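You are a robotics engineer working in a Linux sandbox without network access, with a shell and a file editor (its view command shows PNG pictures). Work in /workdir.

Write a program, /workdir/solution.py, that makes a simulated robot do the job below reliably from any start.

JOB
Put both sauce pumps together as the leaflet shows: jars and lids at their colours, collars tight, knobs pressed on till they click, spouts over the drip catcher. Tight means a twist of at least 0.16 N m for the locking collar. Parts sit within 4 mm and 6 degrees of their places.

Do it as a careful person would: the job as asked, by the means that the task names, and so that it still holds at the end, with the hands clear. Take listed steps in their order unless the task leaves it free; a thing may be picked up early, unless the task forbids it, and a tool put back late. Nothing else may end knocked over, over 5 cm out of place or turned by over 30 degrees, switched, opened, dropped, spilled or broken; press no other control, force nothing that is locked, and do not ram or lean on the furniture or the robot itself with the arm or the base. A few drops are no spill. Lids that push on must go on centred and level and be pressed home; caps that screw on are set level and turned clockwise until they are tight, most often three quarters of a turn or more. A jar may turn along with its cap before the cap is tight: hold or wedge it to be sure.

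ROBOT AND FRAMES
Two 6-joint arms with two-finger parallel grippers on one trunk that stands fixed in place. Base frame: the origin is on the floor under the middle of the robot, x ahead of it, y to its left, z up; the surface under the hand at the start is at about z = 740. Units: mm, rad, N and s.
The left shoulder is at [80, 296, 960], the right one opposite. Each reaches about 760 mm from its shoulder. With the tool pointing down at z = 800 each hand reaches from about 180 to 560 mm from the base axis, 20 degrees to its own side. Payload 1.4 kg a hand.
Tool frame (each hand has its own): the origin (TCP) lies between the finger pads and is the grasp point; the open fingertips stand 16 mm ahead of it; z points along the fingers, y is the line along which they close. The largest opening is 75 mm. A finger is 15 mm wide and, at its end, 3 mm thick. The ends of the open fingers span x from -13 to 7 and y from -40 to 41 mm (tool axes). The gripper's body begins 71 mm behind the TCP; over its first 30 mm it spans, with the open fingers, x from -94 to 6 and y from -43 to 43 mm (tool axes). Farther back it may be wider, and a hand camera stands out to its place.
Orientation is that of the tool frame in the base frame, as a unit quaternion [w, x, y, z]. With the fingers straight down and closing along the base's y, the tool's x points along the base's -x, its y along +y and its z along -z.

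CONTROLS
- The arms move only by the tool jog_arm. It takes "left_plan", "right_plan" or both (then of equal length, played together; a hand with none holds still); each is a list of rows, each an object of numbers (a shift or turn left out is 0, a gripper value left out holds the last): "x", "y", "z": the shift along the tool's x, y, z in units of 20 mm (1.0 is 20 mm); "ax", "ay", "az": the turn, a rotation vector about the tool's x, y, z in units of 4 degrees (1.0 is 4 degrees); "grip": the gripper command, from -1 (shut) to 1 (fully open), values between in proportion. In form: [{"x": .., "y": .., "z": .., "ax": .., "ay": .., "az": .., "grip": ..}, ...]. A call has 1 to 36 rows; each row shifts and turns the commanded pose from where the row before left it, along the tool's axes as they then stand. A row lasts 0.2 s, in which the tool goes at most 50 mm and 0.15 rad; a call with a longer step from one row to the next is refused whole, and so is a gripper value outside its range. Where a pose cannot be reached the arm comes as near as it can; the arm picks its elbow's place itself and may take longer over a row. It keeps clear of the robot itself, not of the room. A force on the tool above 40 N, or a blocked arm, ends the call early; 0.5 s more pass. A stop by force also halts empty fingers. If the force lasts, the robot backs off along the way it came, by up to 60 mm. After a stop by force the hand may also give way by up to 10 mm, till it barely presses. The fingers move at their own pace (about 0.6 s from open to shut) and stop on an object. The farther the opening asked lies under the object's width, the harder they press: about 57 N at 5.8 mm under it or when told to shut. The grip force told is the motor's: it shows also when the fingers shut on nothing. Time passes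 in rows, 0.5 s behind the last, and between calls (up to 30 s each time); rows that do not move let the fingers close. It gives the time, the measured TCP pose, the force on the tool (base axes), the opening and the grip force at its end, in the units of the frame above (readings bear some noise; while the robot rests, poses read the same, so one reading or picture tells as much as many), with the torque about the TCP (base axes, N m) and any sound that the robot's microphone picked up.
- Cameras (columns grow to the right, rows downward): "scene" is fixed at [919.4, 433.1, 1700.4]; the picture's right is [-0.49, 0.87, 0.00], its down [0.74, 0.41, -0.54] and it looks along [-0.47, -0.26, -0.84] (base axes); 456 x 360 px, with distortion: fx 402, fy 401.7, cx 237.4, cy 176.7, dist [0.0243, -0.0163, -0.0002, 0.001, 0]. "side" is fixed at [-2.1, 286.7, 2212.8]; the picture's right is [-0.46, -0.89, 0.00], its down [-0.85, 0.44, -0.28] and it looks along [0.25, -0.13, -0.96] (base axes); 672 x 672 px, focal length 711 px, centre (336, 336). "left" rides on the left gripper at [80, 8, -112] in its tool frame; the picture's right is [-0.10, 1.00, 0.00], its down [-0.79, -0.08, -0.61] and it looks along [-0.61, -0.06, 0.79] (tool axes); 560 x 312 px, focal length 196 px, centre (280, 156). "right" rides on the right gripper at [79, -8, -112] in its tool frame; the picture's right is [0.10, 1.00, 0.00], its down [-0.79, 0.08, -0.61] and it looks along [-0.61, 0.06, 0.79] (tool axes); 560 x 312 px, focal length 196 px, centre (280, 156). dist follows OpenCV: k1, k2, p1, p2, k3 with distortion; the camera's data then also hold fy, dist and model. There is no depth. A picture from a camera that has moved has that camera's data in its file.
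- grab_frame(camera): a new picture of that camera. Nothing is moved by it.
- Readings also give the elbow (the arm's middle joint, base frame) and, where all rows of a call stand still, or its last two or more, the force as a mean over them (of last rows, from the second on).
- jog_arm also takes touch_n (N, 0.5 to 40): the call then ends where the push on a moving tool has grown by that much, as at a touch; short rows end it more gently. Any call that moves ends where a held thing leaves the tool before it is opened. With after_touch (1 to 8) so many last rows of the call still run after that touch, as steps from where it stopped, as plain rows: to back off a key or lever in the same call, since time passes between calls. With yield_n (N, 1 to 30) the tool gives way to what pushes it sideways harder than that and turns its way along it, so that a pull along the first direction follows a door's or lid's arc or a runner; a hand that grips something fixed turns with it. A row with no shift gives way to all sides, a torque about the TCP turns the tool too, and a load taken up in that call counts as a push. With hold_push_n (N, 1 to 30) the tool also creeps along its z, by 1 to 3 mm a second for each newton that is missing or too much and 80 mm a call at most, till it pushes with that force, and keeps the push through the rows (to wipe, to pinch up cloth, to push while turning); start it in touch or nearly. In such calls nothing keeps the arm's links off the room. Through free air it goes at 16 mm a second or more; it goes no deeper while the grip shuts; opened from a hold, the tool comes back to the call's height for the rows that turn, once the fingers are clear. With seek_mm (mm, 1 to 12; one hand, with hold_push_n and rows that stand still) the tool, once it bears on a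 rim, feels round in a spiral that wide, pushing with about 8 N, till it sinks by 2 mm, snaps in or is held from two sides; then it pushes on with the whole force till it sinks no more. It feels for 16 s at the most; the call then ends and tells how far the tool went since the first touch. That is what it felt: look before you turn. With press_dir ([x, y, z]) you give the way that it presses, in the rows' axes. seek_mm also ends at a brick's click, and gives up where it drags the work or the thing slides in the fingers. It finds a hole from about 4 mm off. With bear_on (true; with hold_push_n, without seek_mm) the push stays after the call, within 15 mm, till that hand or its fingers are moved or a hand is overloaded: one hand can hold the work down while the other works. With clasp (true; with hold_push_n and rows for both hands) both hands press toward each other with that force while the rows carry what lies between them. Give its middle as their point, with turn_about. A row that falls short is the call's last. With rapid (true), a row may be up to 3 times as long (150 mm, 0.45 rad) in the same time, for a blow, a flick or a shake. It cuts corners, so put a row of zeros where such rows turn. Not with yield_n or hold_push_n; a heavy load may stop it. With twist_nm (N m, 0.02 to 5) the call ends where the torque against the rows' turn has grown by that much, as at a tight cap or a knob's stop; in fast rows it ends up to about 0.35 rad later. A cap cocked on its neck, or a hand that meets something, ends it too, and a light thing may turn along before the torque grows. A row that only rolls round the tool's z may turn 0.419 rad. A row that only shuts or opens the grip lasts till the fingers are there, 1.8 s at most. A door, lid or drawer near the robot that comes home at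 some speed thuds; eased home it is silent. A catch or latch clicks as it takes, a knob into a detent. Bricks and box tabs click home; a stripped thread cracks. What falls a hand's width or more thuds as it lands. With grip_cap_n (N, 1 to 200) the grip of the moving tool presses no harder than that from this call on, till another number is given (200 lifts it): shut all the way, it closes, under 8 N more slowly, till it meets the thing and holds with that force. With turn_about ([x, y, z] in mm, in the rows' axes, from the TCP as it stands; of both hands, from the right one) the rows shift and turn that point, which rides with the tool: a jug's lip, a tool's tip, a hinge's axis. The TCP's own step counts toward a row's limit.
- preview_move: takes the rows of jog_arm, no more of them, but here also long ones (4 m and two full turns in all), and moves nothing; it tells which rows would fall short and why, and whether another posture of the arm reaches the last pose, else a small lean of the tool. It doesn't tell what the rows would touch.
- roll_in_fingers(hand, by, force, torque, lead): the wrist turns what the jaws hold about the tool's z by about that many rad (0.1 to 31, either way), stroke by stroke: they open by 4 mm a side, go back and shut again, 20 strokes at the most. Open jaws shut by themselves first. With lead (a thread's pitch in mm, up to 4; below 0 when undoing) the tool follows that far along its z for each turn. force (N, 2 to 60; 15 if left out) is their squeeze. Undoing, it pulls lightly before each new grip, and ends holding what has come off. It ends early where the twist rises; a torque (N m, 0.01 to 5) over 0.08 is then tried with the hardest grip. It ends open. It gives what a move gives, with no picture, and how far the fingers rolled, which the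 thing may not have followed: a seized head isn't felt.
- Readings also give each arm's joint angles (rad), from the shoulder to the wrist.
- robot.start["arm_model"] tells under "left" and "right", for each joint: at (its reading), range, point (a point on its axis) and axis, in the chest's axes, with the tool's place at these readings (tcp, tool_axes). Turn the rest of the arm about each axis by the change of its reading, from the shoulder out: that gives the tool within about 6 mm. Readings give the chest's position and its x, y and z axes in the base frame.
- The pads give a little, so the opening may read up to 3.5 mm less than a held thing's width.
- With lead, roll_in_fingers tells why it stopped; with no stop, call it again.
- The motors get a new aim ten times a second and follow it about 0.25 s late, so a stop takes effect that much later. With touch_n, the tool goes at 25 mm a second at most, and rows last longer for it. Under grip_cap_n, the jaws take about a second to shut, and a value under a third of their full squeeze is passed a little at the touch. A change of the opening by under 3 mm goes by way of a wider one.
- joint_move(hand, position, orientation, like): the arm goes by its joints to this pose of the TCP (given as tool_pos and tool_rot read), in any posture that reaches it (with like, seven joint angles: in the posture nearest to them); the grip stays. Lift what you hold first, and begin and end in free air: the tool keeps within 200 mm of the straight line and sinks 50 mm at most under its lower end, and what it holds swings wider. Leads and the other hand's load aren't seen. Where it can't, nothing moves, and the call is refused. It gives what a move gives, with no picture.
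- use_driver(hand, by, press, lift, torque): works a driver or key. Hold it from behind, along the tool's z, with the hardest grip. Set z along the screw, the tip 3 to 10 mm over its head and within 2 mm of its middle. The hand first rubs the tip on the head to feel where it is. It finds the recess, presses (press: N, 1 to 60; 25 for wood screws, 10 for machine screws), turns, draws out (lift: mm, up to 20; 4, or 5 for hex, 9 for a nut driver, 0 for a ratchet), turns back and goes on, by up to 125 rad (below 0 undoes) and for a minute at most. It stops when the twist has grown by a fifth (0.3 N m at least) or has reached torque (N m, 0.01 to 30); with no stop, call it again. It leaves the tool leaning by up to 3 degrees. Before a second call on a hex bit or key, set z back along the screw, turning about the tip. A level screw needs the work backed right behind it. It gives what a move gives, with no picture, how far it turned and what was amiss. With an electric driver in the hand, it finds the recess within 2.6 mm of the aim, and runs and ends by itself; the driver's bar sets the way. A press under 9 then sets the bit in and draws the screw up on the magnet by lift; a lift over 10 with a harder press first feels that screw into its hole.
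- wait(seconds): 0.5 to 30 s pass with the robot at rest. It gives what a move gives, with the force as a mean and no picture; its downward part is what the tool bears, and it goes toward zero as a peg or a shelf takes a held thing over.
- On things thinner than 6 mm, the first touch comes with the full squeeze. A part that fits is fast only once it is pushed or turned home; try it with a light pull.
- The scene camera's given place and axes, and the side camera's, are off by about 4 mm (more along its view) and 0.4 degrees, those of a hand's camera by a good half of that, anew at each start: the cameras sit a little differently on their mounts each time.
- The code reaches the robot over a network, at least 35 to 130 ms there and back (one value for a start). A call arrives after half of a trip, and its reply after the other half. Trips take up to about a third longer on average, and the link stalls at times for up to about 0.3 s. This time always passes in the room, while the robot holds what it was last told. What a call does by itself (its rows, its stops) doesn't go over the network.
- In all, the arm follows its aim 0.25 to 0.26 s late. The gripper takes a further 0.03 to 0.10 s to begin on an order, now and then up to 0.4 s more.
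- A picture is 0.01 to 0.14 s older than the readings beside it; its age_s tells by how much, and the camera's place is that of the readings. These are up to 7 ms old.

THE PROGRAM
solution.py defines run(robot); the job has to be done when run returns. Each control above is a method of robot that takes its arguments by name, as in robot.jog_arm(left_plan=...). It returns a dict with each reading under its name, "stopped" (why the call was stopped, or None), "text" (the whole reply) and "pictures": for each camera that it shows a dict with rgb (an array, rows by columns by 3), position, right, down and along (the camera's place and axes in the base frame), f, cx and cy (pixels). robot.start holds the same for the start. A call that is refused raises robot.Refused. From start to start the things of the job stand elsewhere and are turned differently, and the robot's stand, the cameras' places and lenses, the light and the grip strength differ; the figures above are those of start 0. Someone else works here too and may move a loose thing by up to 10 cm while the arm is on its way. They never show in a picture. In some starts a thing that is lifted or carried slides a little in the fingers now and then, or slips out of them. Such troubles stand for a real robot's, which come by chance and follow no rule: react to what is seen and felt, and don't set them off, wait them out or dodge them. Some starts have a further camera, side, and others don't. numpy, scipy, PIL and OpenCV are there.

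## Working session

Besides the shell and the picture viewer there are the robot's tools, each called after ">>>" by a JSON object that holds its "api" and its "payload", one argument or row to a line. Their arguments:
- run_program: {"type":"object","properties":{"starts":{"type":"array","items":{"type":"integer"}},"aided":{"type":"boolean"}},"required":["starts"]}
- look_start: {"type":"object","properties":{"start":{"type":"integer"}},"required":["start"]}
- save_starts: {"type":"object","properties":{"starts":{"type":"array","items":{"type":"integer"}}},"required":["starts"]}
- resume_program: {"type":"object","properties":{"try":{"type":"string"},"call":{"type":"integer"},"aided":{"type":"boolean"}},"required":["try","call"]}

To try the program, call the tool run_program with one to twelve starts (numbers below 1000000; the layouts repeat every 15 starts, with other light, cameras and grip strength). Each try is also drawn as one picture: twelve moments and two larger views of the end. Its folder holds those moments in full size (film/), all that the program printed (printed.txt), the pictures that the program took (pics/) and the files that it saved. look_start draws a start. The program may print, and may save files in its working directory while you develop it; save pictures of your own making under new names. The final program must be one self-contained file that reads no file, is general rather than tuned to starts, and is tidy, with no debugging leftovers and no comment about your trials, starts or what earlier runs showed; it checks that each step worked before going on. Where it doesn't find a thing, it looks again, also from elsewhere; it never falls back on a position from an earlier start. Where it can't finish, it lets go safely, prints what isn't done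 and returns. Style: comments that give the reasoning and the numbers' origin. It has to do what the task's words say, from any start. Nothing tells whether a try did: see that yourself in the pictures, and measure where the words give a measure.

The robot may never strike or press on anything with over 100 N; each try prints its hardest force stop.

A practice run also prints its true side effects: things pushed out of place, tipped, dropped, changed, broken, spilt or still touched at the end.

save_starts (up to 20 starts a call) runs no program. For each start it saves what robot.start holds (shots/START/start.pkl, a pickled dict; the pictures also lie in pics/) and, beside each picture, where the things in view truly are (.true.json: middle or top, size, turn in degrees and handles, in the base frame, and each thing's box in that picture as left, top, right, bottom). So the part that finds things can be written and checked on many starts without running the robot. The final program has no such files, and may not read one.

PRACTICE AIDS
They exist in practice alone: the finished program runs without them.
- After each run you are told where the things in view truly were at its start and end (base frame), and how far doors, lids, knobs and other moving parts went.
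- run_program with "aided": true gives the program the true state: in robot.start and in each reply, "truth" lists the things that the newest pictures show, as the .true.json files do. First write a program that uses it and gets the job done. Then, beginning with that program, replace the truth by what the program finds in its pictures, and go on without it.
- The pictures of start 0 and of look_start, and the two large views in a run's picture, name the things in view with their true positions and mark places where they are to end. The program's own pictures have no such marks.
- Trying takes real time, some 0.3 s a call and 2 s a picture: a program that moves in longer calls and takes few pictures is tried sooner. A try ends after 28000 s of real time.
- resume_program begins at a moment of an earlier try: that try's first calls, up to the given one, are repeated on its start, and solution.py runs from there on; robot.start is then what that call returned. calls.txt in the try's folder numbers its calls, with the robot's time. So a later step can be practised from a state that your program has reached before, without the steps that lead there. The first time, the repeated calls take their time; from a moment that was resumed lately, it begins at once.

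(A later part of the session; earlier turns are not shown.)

```bash
cd /workdir; cat src/skills.py
```

```text
# ---------------------------------------------------------------- what a hand does

def tool_at(hand, bearing, radius, height, tilt, roll=0):
    """A tool pose by its bearing (outward) and distance from the arm's axis, its tilt away from it, and its roll."""
    R = rot_z(bearing * SIDE[hand])
    return frame(arm_base(hand) * [1, 1, 0] + R @ [radius, 0, height], R @ rot_y(-tilt) @ rot_z(roll * SIDE[hand]) @ DOWN)


PARKED = (20, 270, 980, 0, 0)
# Views that between them show all of the table that the arms reach, from above anything that stands on it.
SURVEY = {'left': [(50, 330, 950, 20, -90), (20, 365, 950, 0, -60), (-5, 355, 950, 0, -55), (-25, 390, 950, 5, -90), (-30, 300, 960, -10, 0),
                   (0, 360, 950, 0, 60), (20, 420, 950, 5, 85), (20, 435, 960, 15, 45), PARKED],
          'right': [(-35, 470, 950, 10, -85), (-20, 390, 950, 5, -90), (-15, 370, 950, 0, -65), (-20, 420, 950, 10, 0), (-40, 300, 950, -12, 0),
                    (5, 350, 950, 0, 65), (10, 330, 950, 0, 90), (-20, 400, 950, 5, 90), PARKED]}


class Worker:
    """Picks parts up, carries them and puts them in place, looking before each step and checking after it."""

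    def __init__(self, robot):
        self.world = World(robot)
        self.planner = Planner(self.world)
        self.surveys, self.legs = 0, {}
        self.trying = None  # the arm and tool pose that get the blame if something fails now

    def move(self, arm, T, opening=None):
        if not arm.sure:
            arm.resync()
        arm.parked = False
        path = self.planner.route(arm, T, opening or 0)
        if path:
            arm.follow(path, opening, still=1)

    def park(self, arm):
        if not arm.parked:
            self.move(arm, tool_at(arm.hand, *PARKED))
            arm.parked = True

    def travel(self, arm, T, opening=None):
        """The other arm is parked first, unless it is holding a part out."""
        other = self.world.other(arm)
        if not other.held:
            self.park(other)
        self.move(arm, T, opening)

    def survey(self):
        """Looks over the table and finds what is not accounted for. The views differ from one survey to the next, and
        an arm that has just missed something adds its close view of the spot."""
        world, random = self.world, np.random.default_rng(self.surveys)
        world.forget_pictures()
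        for arm in world.arms.values():
            if self.surveys and not arm.parked:
                world.look(arm)
        for hand, arm in world.arms.items():
            for view in SURVEY[hand]:
                view = view + min(self.surveys, 1) * random.uniform(-1, 1, 5) * [8, 20, 0, 6, 20]
                poses = (tool_at(hand, *(view + k * np.array([-1.5, -4, 12, 0, 0]))) for k in range(8))
                T = next((T for T in poses if self.planner.room(placed(T, hand_points(0)))[0] > 25 and arm.awkwardness(T) < np.inf), None)
                if T is not None:
                    self.travel(arm, T, 0)
                    world.look(arm)
        self.surveys += 1
        Finder(world).find_all()
        world.forget_pictures()

    def see(self, arm, *things):
        """Takes a picture and fits the things in it, along with the nearest mat, which tells how the hand leans."""
        world = self.world
        picture = world.look(arm)
        mat = min(world.mats(), key=lambda m: np.linalg.norm(m.T[:3, 3] - arm.pose()[:3, 3]))
        fits = world.study(picture, {mat: 0, **dict.fromkeys(things)})
        world.forget_pictures()
        return fits

    def locate(self, arm, thing):
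        """Makes sure that a loose thing still lies where it is thought to."""
        if not self.see(arm, thing)[thing].good:
            raise Lost(thing)

    def reach_for(self, leg, doubt):
        """Brings the open fingers round the part, whose pose is first put in doubt by that covariance."""
        world, thing = self.world, leg.thing
        arm, planned, hold_ = world.arms[leg.hand], thing.T, leg.first_turn @ leg.grip
        arm.sure = False  # small errors of the reckoned command add up, so each job starts from a known one
        self.trying = arm, planned @ hold_
        self.travel(arm, thing.T @ hold_ @ lifted(-BACK), leg.opening)
        world.loosen(thing, doubt)
        self.locate(arm, thing)
        change = gap(planned @ hold_, thing.T @ hold_)
        note('change', change)
        if not world.other(arm).held and (np.linalg.norm(change[:3]) > 7 or np.linalg.norm(change[3:]) > 0.12):
            raise Trouble(f'the {thing.name} lies otherwise than planned for')
        try:
            arm.go(thing.T @ hold_ @ lifted(-35), thing.T @ hold_, pace=12)
            note('at', arm.miss(thing.T @ hold_))
            fit = self.see(arm, thing)[thing]
            if fit.count > 25 and fit.score < 0.7 * thing.kind.least_score:
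                raise Lost(thing)
            note('seen', arm.miss(thing.T @ hold_))
            arm.settle(thing.T @ hold_, np.array([1.5, 1.5, 1.2]))
            note('settled', arm.miss(thing.T @ hold_))
            if np.linalg.norm(arm.miss(thing.T @ hold_)) > 5:
                raise Trouble(f'the {arm.hand} hand does not get at the {thing.name}')
        except Trouble:
            self.back_off(arm)
            raise
        return arm

    def grasp(self, leg, doubt):
        world, thing = self.world, leg.thing
        arm = self.reach_for(leg, doubt)
        arm.set_grip(0)
        note('width', arm.width, leg.width, arm.reply[arm.hand + '_grip_force'])
        if not max(leg.width - 5, 0.8) < arm.width < leg.width + 3:
            arm.set_grip(leg.opening)
            self.back_off(arm)
            raise Lost(thing)
        # The pads have drawn the part to their middle.
        held = inv(arm.pose()) @ thing.T @ leg.first_turn
        world.put(thing, shifted(held, -Y_AXIS * (held @ leg.grip)[1, 3]), variances(0, 0), arm)
        arm.gripped = arm.width
        self.allow_slide(thing, 1.2, 2.0)
        return arm

    def pick(self, leg):
        thing = leg.thing
        arm = self.grasp(leg, self.world.resting(thing.kind, thing.T, 2.5, 2.5))
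        arm.go(shifted(arm.pose(), UP * leg.rise), pace=10)
        self.check_held(arm)
        note('in hand', gap(leg.grip, inv(thing.T)))
        return arm

    def pass_over(self, giver, leg):
        """Holds the part out for the other hand, which looks for it and takes it like any other."""
        world, thing = self.world, leg.thing
        self.trying = giver, leg.goal @ leg.grip
        self.travel(giver, leg.goal @ inv(thing.T))
        self.allow_slide(thing, 0.5, 1.0)
        self.check_held(giver)
        held = thing.T
        world.offer(thing)
        try:
            taker = self.grasp(leg.onward, variances(2.5, 1.5))
        except Trouble as trouble:
            world.put(thing, held, variances(1, 2), giver)
            raise Trouble(f'the {thing.name} was not passed over: {trouble}')
        giver.held = None
        self.let_go(giver)
        self.allow_slide(thing, 1.5, 3.0)
        self.park(giver)
        self.check_held(taker)
        note('in hand', gap(leg.onward.grip, inv(thing.T)))
        return taker

    def allow_slide(self, thing, mm, deg):
        """A held part may have slid along the pads and turned between them."""
        A = adjoint(inv(thing.T))
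        self.world.loosen(thing, A @ variances([mm, 0.3 * mm, mm], [0.5 * deg, deg, 0.5 * deg]) @ A.T)

    def check_held(self, arm, *things):
        """Finds how the held part sits in the fingers. Of a ball too little shows, but the jaws' width tells."""
        thing = arm.held
        if arm.empty():
            raise Trouble(f'the {thing.name} slipped out')
        fits = self.see(arm, thing, *things)
        if not fits[thing].good and fits[thing].count > 25:
            self.allow_slide(thing, 5, 12)
            if not self.see(arm, thing)[thing].good:
                raise Trouble(f'the {thing.name} has shifted in the fingers')
        return fits

    def back_off(self, arm):
        arm.go(arm.pose() @ lifted(-BACK), pace=14, touching=not arm.sure)

    def let_go(self, arm):
        arm.set_grip(min(arm.width + 3 + LOOSE, 75))
        self.back_off(arm)

    def set_down(self, arm, leg, checked=True):
        world, thing, goal = self.world, leg.thing, leg.goal @ leg.last_turn
        self.trying = arm, goal @ leg.grip
        self.travel(arm, shifted(goal, UP * 20) @ inv(thing.T))
        if checked:
            self.allow_slide(thing, 0.5, 1.0)
            self.check_held(arm)
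        tool = goal @ inv(thing.T)
        arm.go(shifted(tool, UP * 6), pace=8)
        arm.go(shifted(tool, -UP * 1.5), pace=3, still=2, touching=True)
        note('down', arm.miss(tool))
        rest = shifted(leg.goal, (arm.pose() @ thing.T - goal)[:3, 3] * [1, 1, 0])
        world.put(thing, rest, world.resting(thing.kind, rest, 2, 2))
        thing.rise = LIFT
        self.let_go(arm)
        self.locate(arm, thing)

    def around(self, part):
        """The stand, and what shows of the part's pump; all of these may have been shifted within their play."""
        world, top = self.world, part
        while top.parent and top.parent.parent:
            top = top.parent
        stand = top.parent or top
        shown = [t for t in world.family(top) if t.name not in ('ball', 'spring')] if top.parent else []
        world.loosen(stand, variances([0.7, 0.7, 0.05], [0.02, 0.02, 0.3]))
        for thing in shown:
            world.loosen(thing, variances([0.7, 0.7, 0.2], 0.3))
        return [stand] + shown

    def enter(self, arm, leg, seat):
        """Leads the held part down into its seat. Where it stays up on a rim, the hand circles till it drops in."""
        thing, bias = leg.thing, np.zeros(3)

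        def tool(height):
            return shifted(seat.parent.T @ seat.local @ leg.last_turn, UP * height + bias) @ inv(thing.T)

        def foot():
            return apply(thing.T @ inv(leg.last_turn), UP * thing.shape.low[2])

        def miss(height=0):
            return arm.miss(tool(height), foot())

        def look():
            self.allow_slide(thing, 0.4, 0.7)
            shown = self.around(seat.parent)
            fits = self.check_held(arm, *shown)
            if not any(fits[t].good for t in shown):
                raise Lost(shown[0])

        def sink(height, pace):
            arm.go(tool(height), pace=pace, touching=True)
            note('sank', height, miss(height), arm.force)
            for wide in (4, 6, 9, 0):
                if miss(max(height, -1))[2] < 5:
                    return True
                if wide:
                    arm.circle(wide, -0.8 * miss(height) * [1, 1, 0])
                    note('circled', miss(height), arm.force)
            return False

        self.trying = arm, leg.goal @ leg.last_turn @ leg.grip
        self.travel(arm, tool(seat.entry + 15))
        look()
        # A picture tells least along the line of sight, so further tries are made a little nearer and farther.
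        for farther in (0, 2, -2, 4, -4):
            bias = farther * unit((arm.pose() @ arm.mount.T)[:3, 2] * [1, 1, 0])
            arm.go(tool(seat.entry + 5), pace=5)
            look()
            arm.settle(tool(seat.entry + 4), np.array([0.9, 0.9, 4]) * max(1, seat.play / 1.2), foot(), 3)
            note('over', miss(seat.entry))
            arm.heard.clear()
            heights = sorted({max(seat.entry - depth, -4) for depth in (9, 18, 999)}, reverse=True)
            if all(sink(height, pace) for height, pace in zip(heights, (3, 5, 7))):
                if thing.name == 'spout':
                    arm.press(thing.T[:3, 3], 9)
                if thing.name != 'knob' or arm.press(thing.T[:3, 3], 30, {'snap', 'click'}):
                    return
            arm.go(tool(seat.entry + 15), pace=8)
        raise Trouble(f'the {thing.name} would not go in')

    def insert(self, arm, leg, seat):
        """Puts the held part in its seat, lets go and looks how it sits."""
        world, thing = self.world, leg.thing
        self.enter(arm, leg, seat)
        world.tie(thing, seat.parent, lifted(-seat.drop) @ seat.local, variances([seat.play, seat.play, 3.0], 1.5))
        thing.rise = seat.entry + 15
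        self.let_go(arm)
        if not seat.drop and thing.name != 'knob':  # a knob's click has told already
            self.check_seated(arm, thing, seat)
        note('HEARD', arm.heard)

    def check_seated(self, arm, thing, seat):
        """One view may mislead, so a part counts as loose again only if a second one agrees."""
        world = self.world
        for again in (False, True):
            if again:
                world.loosen(thing, variances([3, 3, 6], 4))
                self.step_aside(arm, thing)
            fit = self.see(arm, *self.around(seat.parent), thing)[thing]
            note('SITS', fit.score, fit.count, gap(seat.parent.T @ seat.local, thing.T))
            if fit.good and seat.holds(thing):
                return
        world.put(thing, thing.T, variances(2, 2))
        raise Trouble(f'the {thing.name} does not sit right') if fit.good else Lost(thing)

    def step_aside(self, arm, thing):
        """Takes the hand's camera a little way round the thing."""
        hub = frame(apply(thing.T, thing.shape.middle))
        for up, turn in itertools.product((10, 40), (35, -35, 20, -20, 0)):
            T = shifted(hub @ frame(R=rot_z(turn)) @ inv(hub) @ arm.pose(), UP * up)
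            if arm.awkwardness(T) < 1 and self.planner.room(placed(T, hand_points(arm.width)))[0] > 12:
                return self.move(arm, T)

    def stroke(self, arm, body):
        """The tool poses of the longest clockwise stroke that the wrist and the other pump's rod allow."""
        own = self.world.family(body.parent)
        hub = apply(body.T, (0, BARREL_Y, 114))
        ahead = math.degrees(math.atan2(*(hub - arm_base(arm.hand))[1::-1]))
        runs = [[]]
        for yaw in np.arange(ahead + 120, ahead - 121, -6):
            T = frame(hub, rot_z(yaw) @ DOWN)
            if arm.joint_room(T) > 0.06 and self.planner.room(placed(shifted(T, -UP * 4), hand_points(54)), own)[0] > 3:
                runs[-1].append(T)
            else:
                runs.append([])
        return max(runs, key=len)

    def screw(self, collar):
        """Turns a collar clockwise, stroke by stroke, till it is tight. It runs freely at under 0.1 N m, so a twist of
        0.4 N m leaves more than the 0.16 asked for beyond the wrist's friction."""
        world, body, turned = self.world, collar.parent, 0
        arm = max(world.arms.values(), key=lambda a: len(self.stroke(a, body)))
        stroke = self.stroke(arm, body)
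        if len(stroke) < 4:
            raise Trouble('there is no room to turn the collar')
        self.travel(arm, shifted(stroke[0], UP * 62), 54)
        self.see(arm, *self.around(body))
        try:
            arm.go(self.stroke(arm, body)[0], pace=12)
            for _ in range(1500 // (6 * len(stroke)) + 2):
                self.see(arm, *self.around(body))
                stroke = self.stroke(arm, body)
                note('regrip', arm.miss(stroke[0]), len(stroke), 'collar', (inv(body.T) @ collar.T)[:3, 3])
                arm.settle(stroke[0], np.array([2, 2, 2]))
                arm.set_grip(0, 35)
                start = arm.pose()
                stopped = arm.follow([shifted(T, (start - stroke[0])[:3, 3] * [0.5, 0.5, 1] - UP) for T in stroke[1:]],
                                     still=1, touching=True, twist_nm=0.2)
                turned += math.degrees(gap(start, arm.pose())[5]) % 360
                note('turned', round(turned), arm.twist(), arm.width, arm.force)
                world.loosen(collar, variances([0, 0, 1.0], 0))
                for _ in range(12 if stopped else 0):
                    arm.run(arm.rows_to([arm.aim @ frame(R=rot_z(1.4))] * 2))
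                    note('tighten', arm.twist(), arm.q[5], arm.reply[arm.hand + '_grip_force'])
                    if arm.twist() > 0.4:
                        collar.tight = True
                        break
                arm.set_grip(54)
                if collar.tight:
                    break
                here = min(range(len(stroke)), key=lambda k: length(gap(stroke[k], arm.pose())))
                arm.follow(stroke[here::-1], still=1)
        finally:
            self.let_go(arm)
        self.see(arm, *self.around(body))
        note('COLLAR', turned, (inv(body.T) @ collar.T)[:3, 3])
        if not collar.tight:
            raise Trouble('the collar does not get tight')

    def bring(self, thing, seat):
        """Takes the part one leg nearer to its seat, or with no seat out of the stand's way."""
        start = Place([thing.T], thing.rise)
        leg = self.planner.leg(thing, start, seat.place()) if seat else self.planner.aside(thing, start, thing.kind.set_down + thing.kind.falls)
        if leg is None:
            raise Lost(thing, f'no way was found to move the {thing.name}')
        note('LEG', thing.name, thing.T[:3, 3], leg.hand, leg.final, bool(leg.onward), round(leg.cost, 1), leg.width)
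        self.legs = {leg.hand: leg}
        arm = self.pick(leg)
        if leg.onward:
            arm, leg = self.pass_over(arm, leg), leg.onward
            self.legs[leg.hand] = leg
        if leg.final:
            self.insert(arm, leg, seat)
        else:
            self.set_down(arm, leg)

    def free_hands(self):
        """After a mishap: what is still held is set down on a free spot, and what has slipped out is given up for lost."""
        for arm in self.world.arms.values():
            thing = arm.held
            if thing and arm.empty():
                self.world.put(thing, thing.pose(), variances(0, 0))
                raise Lost(thing, f'the {thing.name} was dropped')
            if thing:
                leg = self.planner.put_back(self.legs[arm.hand])
                if leg is None:
                    raise Trouble(f'there is no room to set the {thing.name} down')
                self.set_down(arm, leg, False)

    def draw_stand(self, goal):
        """The stand is too heavy to carry, so the hand takes a little of its weight and slides it."""
        world, stand = self.world, self.world.named('stand')[0]
        leg = self.planner.leg(stand, Place([stand.T], 0.0), Place([goal], 0.0))
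        if leg is None or not leg.final:
            return
        arm = self.reach_for(leg, world.resting(stand.kind, stand.T, 2.5, 2.5))
        arm.set_grip(0)
        held, way = inv(arm.pose()) @ stand.T, goal[:3, 3] - stand.T[:3, 3]
        tool = shifted(arm.pose(), way)
        try:
            arm.go(shifted(arm.pose(), UP * 8), shifted(tool, UP * 8 + 8 * unit(way)), pace=10)
            note('drawn', arm.miss(tool), arm.force)
            arm.go(shifted(arm.pose(), -UP * 1))
        finally:
            T = arm.pose() @ held
            T = frame((*T[:2, 3], TABLE), rot_z(math.degrees(math.atan2(T[1, 0], T[0, 0]))))
            world.put(stand, T, world.resting(stand.kind, T, 3, 2))
            self.let_go(arm)
        self.locate(arm, stand)
        note('stand', gap(goal, stand.T))
```

```bash
cd /workdir; cat src/find.py
```

```text
# ---------------------------------------------------------------- finding things

def silhouette(picture, kind, T, grow):
    """The pixels that a part at T (in the picture's frame) covers, and so many mm round them."""
    mask = np.zeros(picture.covered.shape, np.uint8)
    p = apply(T, kind.cloud)
    p = p[p[:, 2] > 40]
    uv = np.rint(picture.project(p)).astype(int)
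    inside = (uv >= 0).all(1) & (uv < [picture.width, picture.height]).all(1)
    size = np.ceil((kind.step / 2 + grow) * picture.f / p[:, 2]).astype(int)
    for n in np.unique(size[inside]):
        dots = np.zeros_like(mask)
        dots[tuple(uv[inside & (size == n)].T[::-1])] = 1
        mask |= cv2.dilate(dots, cv2.getStructuringElement(cv2.MORPH_ELLIPSE, (2 * n + 1, 2 * n + 1)))
    return mask > 0


class Finder:
    """Finds parts in the pictures that the world holds. Tints, summed over all pictures on a map of the table, propose
    places; there the parts' edges are fitted in several pictures at once. What is found is masked out."""

    CELL = 4.0

    def __init__(self, world, low=(120, -620), high=(850, 850)):
        self.world, self.pictures = world, list(world.pictures)
        self.cells = np.stack(np.meshgrid(*[np.arange(a, b, self.CELL) for a, b in zip(low, high)], indexing='ij'), -1)
        self.explained = {picture: picture.covered.copy() for picture in self.pictures}

    def heat(self, tint, height, size):
        """How much of the tint the pictures show at that height over each cell, on average over size mm."""
        xy = self.cells.reshape(-1, 2)
        points = np.column_stack([xy, self.world.ground(xy) + height])
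        total, weight = np.zeros((2, len(xy)))
        for picture in self.pictures:
            p = apply(inv(picture.T), points)
            at = np.flatnonzero(picture.shows(p))
            u, v = np.rint(picture.project(p[at])).astype(int).T
            w = ~self.explained[picture][v, u] * (300 / np.linalg.norm(p[at], axis=1)) ** 3
            total[at] += w * picture.tint(tint)[v, u]
            weight[at] += w
        total, weight = [cv2.GaussianBlur(a.reshape(self.cells.shape[:2]), (0, 0), size / self.CELL) for a in (total, weight)]
        return total / (weight + 0.25)

    def explain(self, thing):
        for picture in self.pictures:
            T = self.world.in_camera(picture, thing)
            if thing.kind.tint == 'green':  # things lie on the mats, so only their edges are accounted for
                lines = np.zeros(picture.covered.shape, np.uint8)
                u, v = np.rint(Edges(picture, thing.shape, T, most=9999).uv).astype(int).T
                lines[v, u] = 1
                self.explained[picture] |= cv2.dilate(lines, np.ones((7, 7))) > 0
            else:
                self.explained[picture] |= silhouette(picture, thing.kind, T, 2.0)

    def views(self, shape, T, most):
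        """The nearest pictures that show a shape at T unhidden, as a fit takes them."""
        probes = apply(T, shape.middle + 0.3 * (shape.high - shape.low) * np.vstack([np.eye(3), -np.eye(3)]))
        ranked = []
        for picture in self.pictures:
            C = inv(picture.T)
            p = apply(C, probes)
            ok = picture.shows(p)
            if ok.sum() >= 3:
                u, v = np.rint(picture.project(p[ok])).astype(int).T
                ranked.append((((~self.explained[picture][v, u]).sum() + 1) / np.linalg.norm(p.mean(0)) ** 2, picture, C))
        ranked.sort(key=lambda r: -r[0])
        return [(picture, C, self.world.in_the_way(picture, shape, C @ T)) for _, picture, C in ranked[:most]]

    def scan(self, kind, rest, period, spot, reach):
        """The best few poses of a part that rests in that way within reach of the spot, by a coarse match of edges."""
        shape, found = kind.shape, []
        base = frame((*spot, self.world.ground(spot[None])[0]))
        views = self.views(shape, base @ rest, 3)
        stride = 30 if shape.radius < 100 else 15
        shifts = np.linspace(-reach, reach, 2 * min(10, math.ceil(reach / 2.5)) + 1)
        grid = np.stack(np.meshgrid(shifts, shifts, np.radians([-stride / 3, 0, stride / 3] if period else [0])), -1).reshape(-1, 3)
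        moves = np.zeros((len(grid), 6))
        moves[:, [0, 1, 5]] = grid
        for yaw in range(0, period or 1, stride):
            U = frame(R=rot_z(yaw)) @ rest
            edges = [e for picture, C, others in views for e in cues(picture, shape, C @ base @ U, others, 70)]
            if edges:
                worth = agreement(edges, moves @ adjoint(inv(U)).T, 1.4 if shape.radius < 35 else 2.8)
                found.append((worth.max(), nudge(base, moves[worth.argmax()]) @ U))
        return [T for _, T in sorted(found, key=lambda f: -f[0])[:2]]

    def settle(self, kind, T):
        """Fits a part from a rough resting pose."""
        T = self.world.grounded(kind, T)
        return Fit(self.views(kind.shape, T, 4), kind.shape, T, self.world.resting(kind, T, 4.0, 7.0), 700)

    def adopt(self, kind, T):
        """Adds a part to the world, and lets every picture have its say on it."""
        thing = self.world.add(kind, T, self.world.resting(kind, T, 3.0, 3.0))
        for picture in self.pictures:
            self.world.study(picture, [thing])
        self.explain(thing)
        if kind.name == 'spout' and tilt_of(T) > 135:
            thing.rise += 18  # out of its holder

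    def find_mats(self):
        """The two green mats come first: they are large enough to be fitted while the arms' errors are still unknown.
        Each is the square that covers the most green; the one with the small parts' holders is on the right."""
        green, side = np.minimum(self.heat('green', MAT, 4) * 2, 1).astype(np.float32), round(300 / self.CELL)
        found = []
        for _ in range(2):
            best = (0,)
            for yaw in range(-20, 21, 2):
                turn = cv2.getRotationMatrix2D((side * 0.7, side * 0.7), -yaw, 1)
                turn[:, 2] += turn[:, :2] @ [side * 0.2, side * 0.2]
                square = cv2.warpAffine(np.ones((side, side), np.float32), turn, (round(side * 1.4) | 1,) * 2)
                covered = cv2.filter2D(green, -1, square, borderType=cv2.BORDER_CONSTANT)
                at = np.unravel_index(covered.argmax(), covered.shape)
                best = max(best, (covered[at], *self.cells[at], -yaw))
            if best[0] < 0.2 * side ** 2:
                return
            found.append(frame((*best[1:3], TABLE), rot_z(best[3] - 90)))
            green[np.abs(self.cells - best[1:3]).max(-1) < 190] = 0
        for name, T in zip(('small mat', 'lid mat'), sorted(found, key=lambda T: T[1, 3])):
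            self.world.add(KINDS[name], T, variances([15, 15, 0.2], [0.05, 0.05, 4]))
        # The pictures that show most of a mat go first, and narrow down where the others have to search.
        pairs = [(picture, mat) for picture in self.pictures for mat in self.world.mats()]
        for _ in range(2):
            shown = {(p, m): Edges(p, m.shape, self.world.in_camera(p, m), most=9999).weight.sum() for p, m in pairs}
            pairs = [(p, m) for p, m in sorted(pairs, key=shown.get, reverse=True)
                     if shown[p, m] > 80 and not self.world.study(p, [m])[m].good]
        for mat in self.world.mats():
            self.explain(mat)

    def plausible(self, kind, fit):
        """Whether a fit shows enough edges, has the part's tint, and takes up no room that another thing has."""
        if fit.score < kind.least_score:
            return False
        cloud = apply(fit.T, kind.cloud[::3])
        if any((t.shape.distance(apply(inv(t.T), cloud)) < 1).mean() > 0.15 for t in self.world.things
               if t.kind.tint != 'green' and kind.name != 'stand'):
            return False
        shares = []
        for picture, C, _ in fit.views:
            mask = silhouette(picture, kind, C @ fit.T, -1.0) & ~self.explained[picture]
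            shares.append((picture.tint(kind.tint)[mask].sum(), mask.sum()))
        tinted, whole = np.sum(shares, 0)
        trace('      tint', round(tinted / max(whole, 1), 2))
        return tinted > (0.15 if kind.name in ('leaflet', 'stand', 'body') else 0.4) * max(whole, 20)

    def best(self, kind, poses):
        """The best plausible fit from those rough poses, as a list of one or none."""
        fits = sorted((self.settle(kind, T) for T in poses), key=lambda fit: -fit.score)
        trace('   ', kind.name, [(*apply(f.T, kind.shape.middle)[:2].round().astype(int).tolist(), round(180 - tilt_of(f.T)), round(f.score, 2)) for f in fits[:4]])
        return next(([fit] for fit in fits if self.plausible(kind, fit)), [])

    def best_near(self, kind, rests, spot, reach):
        return self.best(kind, [T for rest, period in rests for T in
                                self.scan(kind, shifted(rest, -apply(rest, kind.shape.middle) * [1, 1, 0]), period, spot, reach)])

    def missing(self, kind):
        return len(self.world.named(kind.name)) < kind.count

    def candidates(self, kind, rests):
        """Fits at the most promising places: in the kind's holders, and where its tint stands alone and is not accounted for."""
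        for x, y in kind.holders if rests is kind.rests else ():
            spot = apply(self.world.mats()[0].T, (x, y, 0))[:2]
            yield from self.best(kind, self.scan(kind, LEVEL, 0 if kind.round else 360, spot, 2.5))
        size, untried, known = kind.shape.radius * 0.35, self.world.on_table(self.cells, 6), None
        for _ in range(12 if rests else 0):
            if known != len(self.world.things):
                known, heat = len(self.world.things), self.heat(kind.tint, np.clip(apply(rests[0][0], kind.shape.middle)[2], 8, 50), size)
                heat -= 0.7 * cv2.GaussianBlur(heat, (0, 0), (2 * size + 20) / self.CELL)
            if (heat * untried).max() > 0.08:
                spot = self.cells[np.unravel_index((heat * untried).argmax(), heat.shape)]
                trace(spot, round((heat * untried).max(), 2))
                untried &= np.linalg.norm(self.cells - spot, axis=-1) > max(1.5 * size, 20)
                yield from self.best_near(kind, rests, spot, min(0.55 * kind.shape.radius + 4, 60))

    def find(self, kind):
        """Looks for the missing parts of a kind: as they usually rest, and then as they may have fallen. A clear fit
        is taken at once, a weak one only if no other spot has a better."""
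        def trust(fit):
            middle = apply(fit.T, kind.shape.middle)
            return fit.score - 0.15 * sum(k is kind and np.linalg.norm(at - middle) < 15 for k, at in self.world.misses)

        def take(fit):
            if self.missing(kind) and self.plausible(kind, fit):
                if fit.score < 0.55 or kind.round:  # it may lie another way up
                    fit = max([fit] + self.best_near(kind, likely, apply(fit.T, kind.shape.middle)[:2], 12), key=trust)
                self.adopt(kind, fit.T)

        weak, likely = [], kind.rests + (kind.falls if any(k is kind for k, _ in self.world.misses) else [])
        for rests in (kind.rests, kind.falls):
            for fit in self.candidates(kind, rests) if self.missing(kind) else ():
                weak.append(fit)
                if trust(fit) > kind.least_score + 0.12:
                    take(weak.pop())
                if not self.missing(kind):
                    return
            for fit in sorted(weak, key=trust, reverse=True):
                if rests is kind.falls or trust(fit) > kind.least_score + 0.05:
                    take(fit)

    def marks(self, T):
        """How much the colour marks of a stand at T show red on the left and yellow on the right, less the opposite."""
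        patch = np.array([(x, -30.6, z) for x in range(26, 75, 6) for z in (37, 40, 43)])
        seen = []
        for side in (-1, 1):
            shown = []
            for picture in self.pictures:
                C = inv(picture.T) @ T
                p = apply(C, patch * [side, 1, 1])
                if inv(C)[1, 3] < -30 - 0.2 * inv(C)[2, 3] and picture.shows(p).all():
                    u, v = np.rint(picture.project(p)).astype(int).T
                    shown.append(side * (picture.tint('yellow') - picture.tint('red'))[v, u].mean())
            seen.append(max(shown, key=abs, default=0))
        return sum(seen) / 2

    def find_stand(self):
        """The stand is too smooth to show on the map, so the gap between the mats is searched, and then farther out.
        Its pockets look the same from both ends, but only its front has the colour marks."""
        kind, middle, fits = KINDS['stand'], np.mean([mat.T[:2, 3] for mat in self.world.mats()], 0), []
        for aside in (0, -110, 110):
            for ahead in (-100, 10, 120):
                poses = self.scan(kind, LEVEL, 360, middle + [ahead, aside], 60)
                for fit in self.best(kind, poses):
                    fits += [fit] + self.best(kind, [fit.T @ frame((0, 2 * POCKET_Y, 0), rot_z(180))])
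            trace('marks', [(round(f.score, 2), round(self.marks(f.T), 2)) for f in fits])
            fits = [fit for fit in fits if abs(self.marks(fit.T)) > 0.12]
            if fits:
                fit = max(fits, key=lambda fit: fit.score)
                self.world.red_side = -np.sign(self.marks(fit.T))
                return fit
        return None

    def review(self):
        """Fits the things that are known already, and forgets the loose ones that the pictures no longer show."""
        world = self.world
        for thing in sorted(world.things, key=lambda t: (t.kind.tint != 'green', -t.shape.radius)):
            if thing.name not in FIXED and not thing.parent:
                fit = self.settle(thing.kind, thing.T)
                trace('review', thing.name, fit.score, fit.count)
                if fit.count and fit.score < thing.kind.least_score + 0.04:
                    if len(world.family(thing)) == 1:
                        world.remove(thing)
                        continue
                    fit = self.find_stand() or fit
                world.move(thing, fit.T, world.resting(thing.kind, fit.T, 2.0, 2.0))
            for picture in self.pictures:
                world.study(picture, [thing])
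            self.explain(thing)

    def find_all(self):
        """The kinds are looked for from the plainest to the faintest, so that no part is taken for a smaller one."""
        world = self.world
        if world.mats():
            self.review()
        else:
            self.find_mats()
        if not world.mats():
            raise Trouble('the mats are not to be seen')
        for picture in self.pictures:
            rays = picture.rays(np.dstack(np.mgrid[:picture.height, :picture.width][::-1])) @ picture.T[:3, :3].T
            floor = picture.T[:2, 3] + rays[..., :2] * (TABLE - picture.T[2, 3]) / np.minimum(rays[..., 2:], -1e-3)
            self.explained[picture] |= ~world.on_table(floor, 5)
        for kind in KINDS.values():
            if kind.name == 'leaflet' and self.missing(kind):  # it stands behind the gap between the mats
                for fit in self.best_near(kind, kind.rests, np.mean([mat.T[:2, 3] for mat in world.mats()], 0) + [240, 0], 60):
                    self.adopt(kind, fit.T)
            if kind.name == 'stand' and self.missing(kind):
                for fit in filter(None, [self.find_stand()]):
                    self.adopt(kind, fit.T)
            if kind.name not in FIXED + ('stand',):
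                self.find(kind)
```

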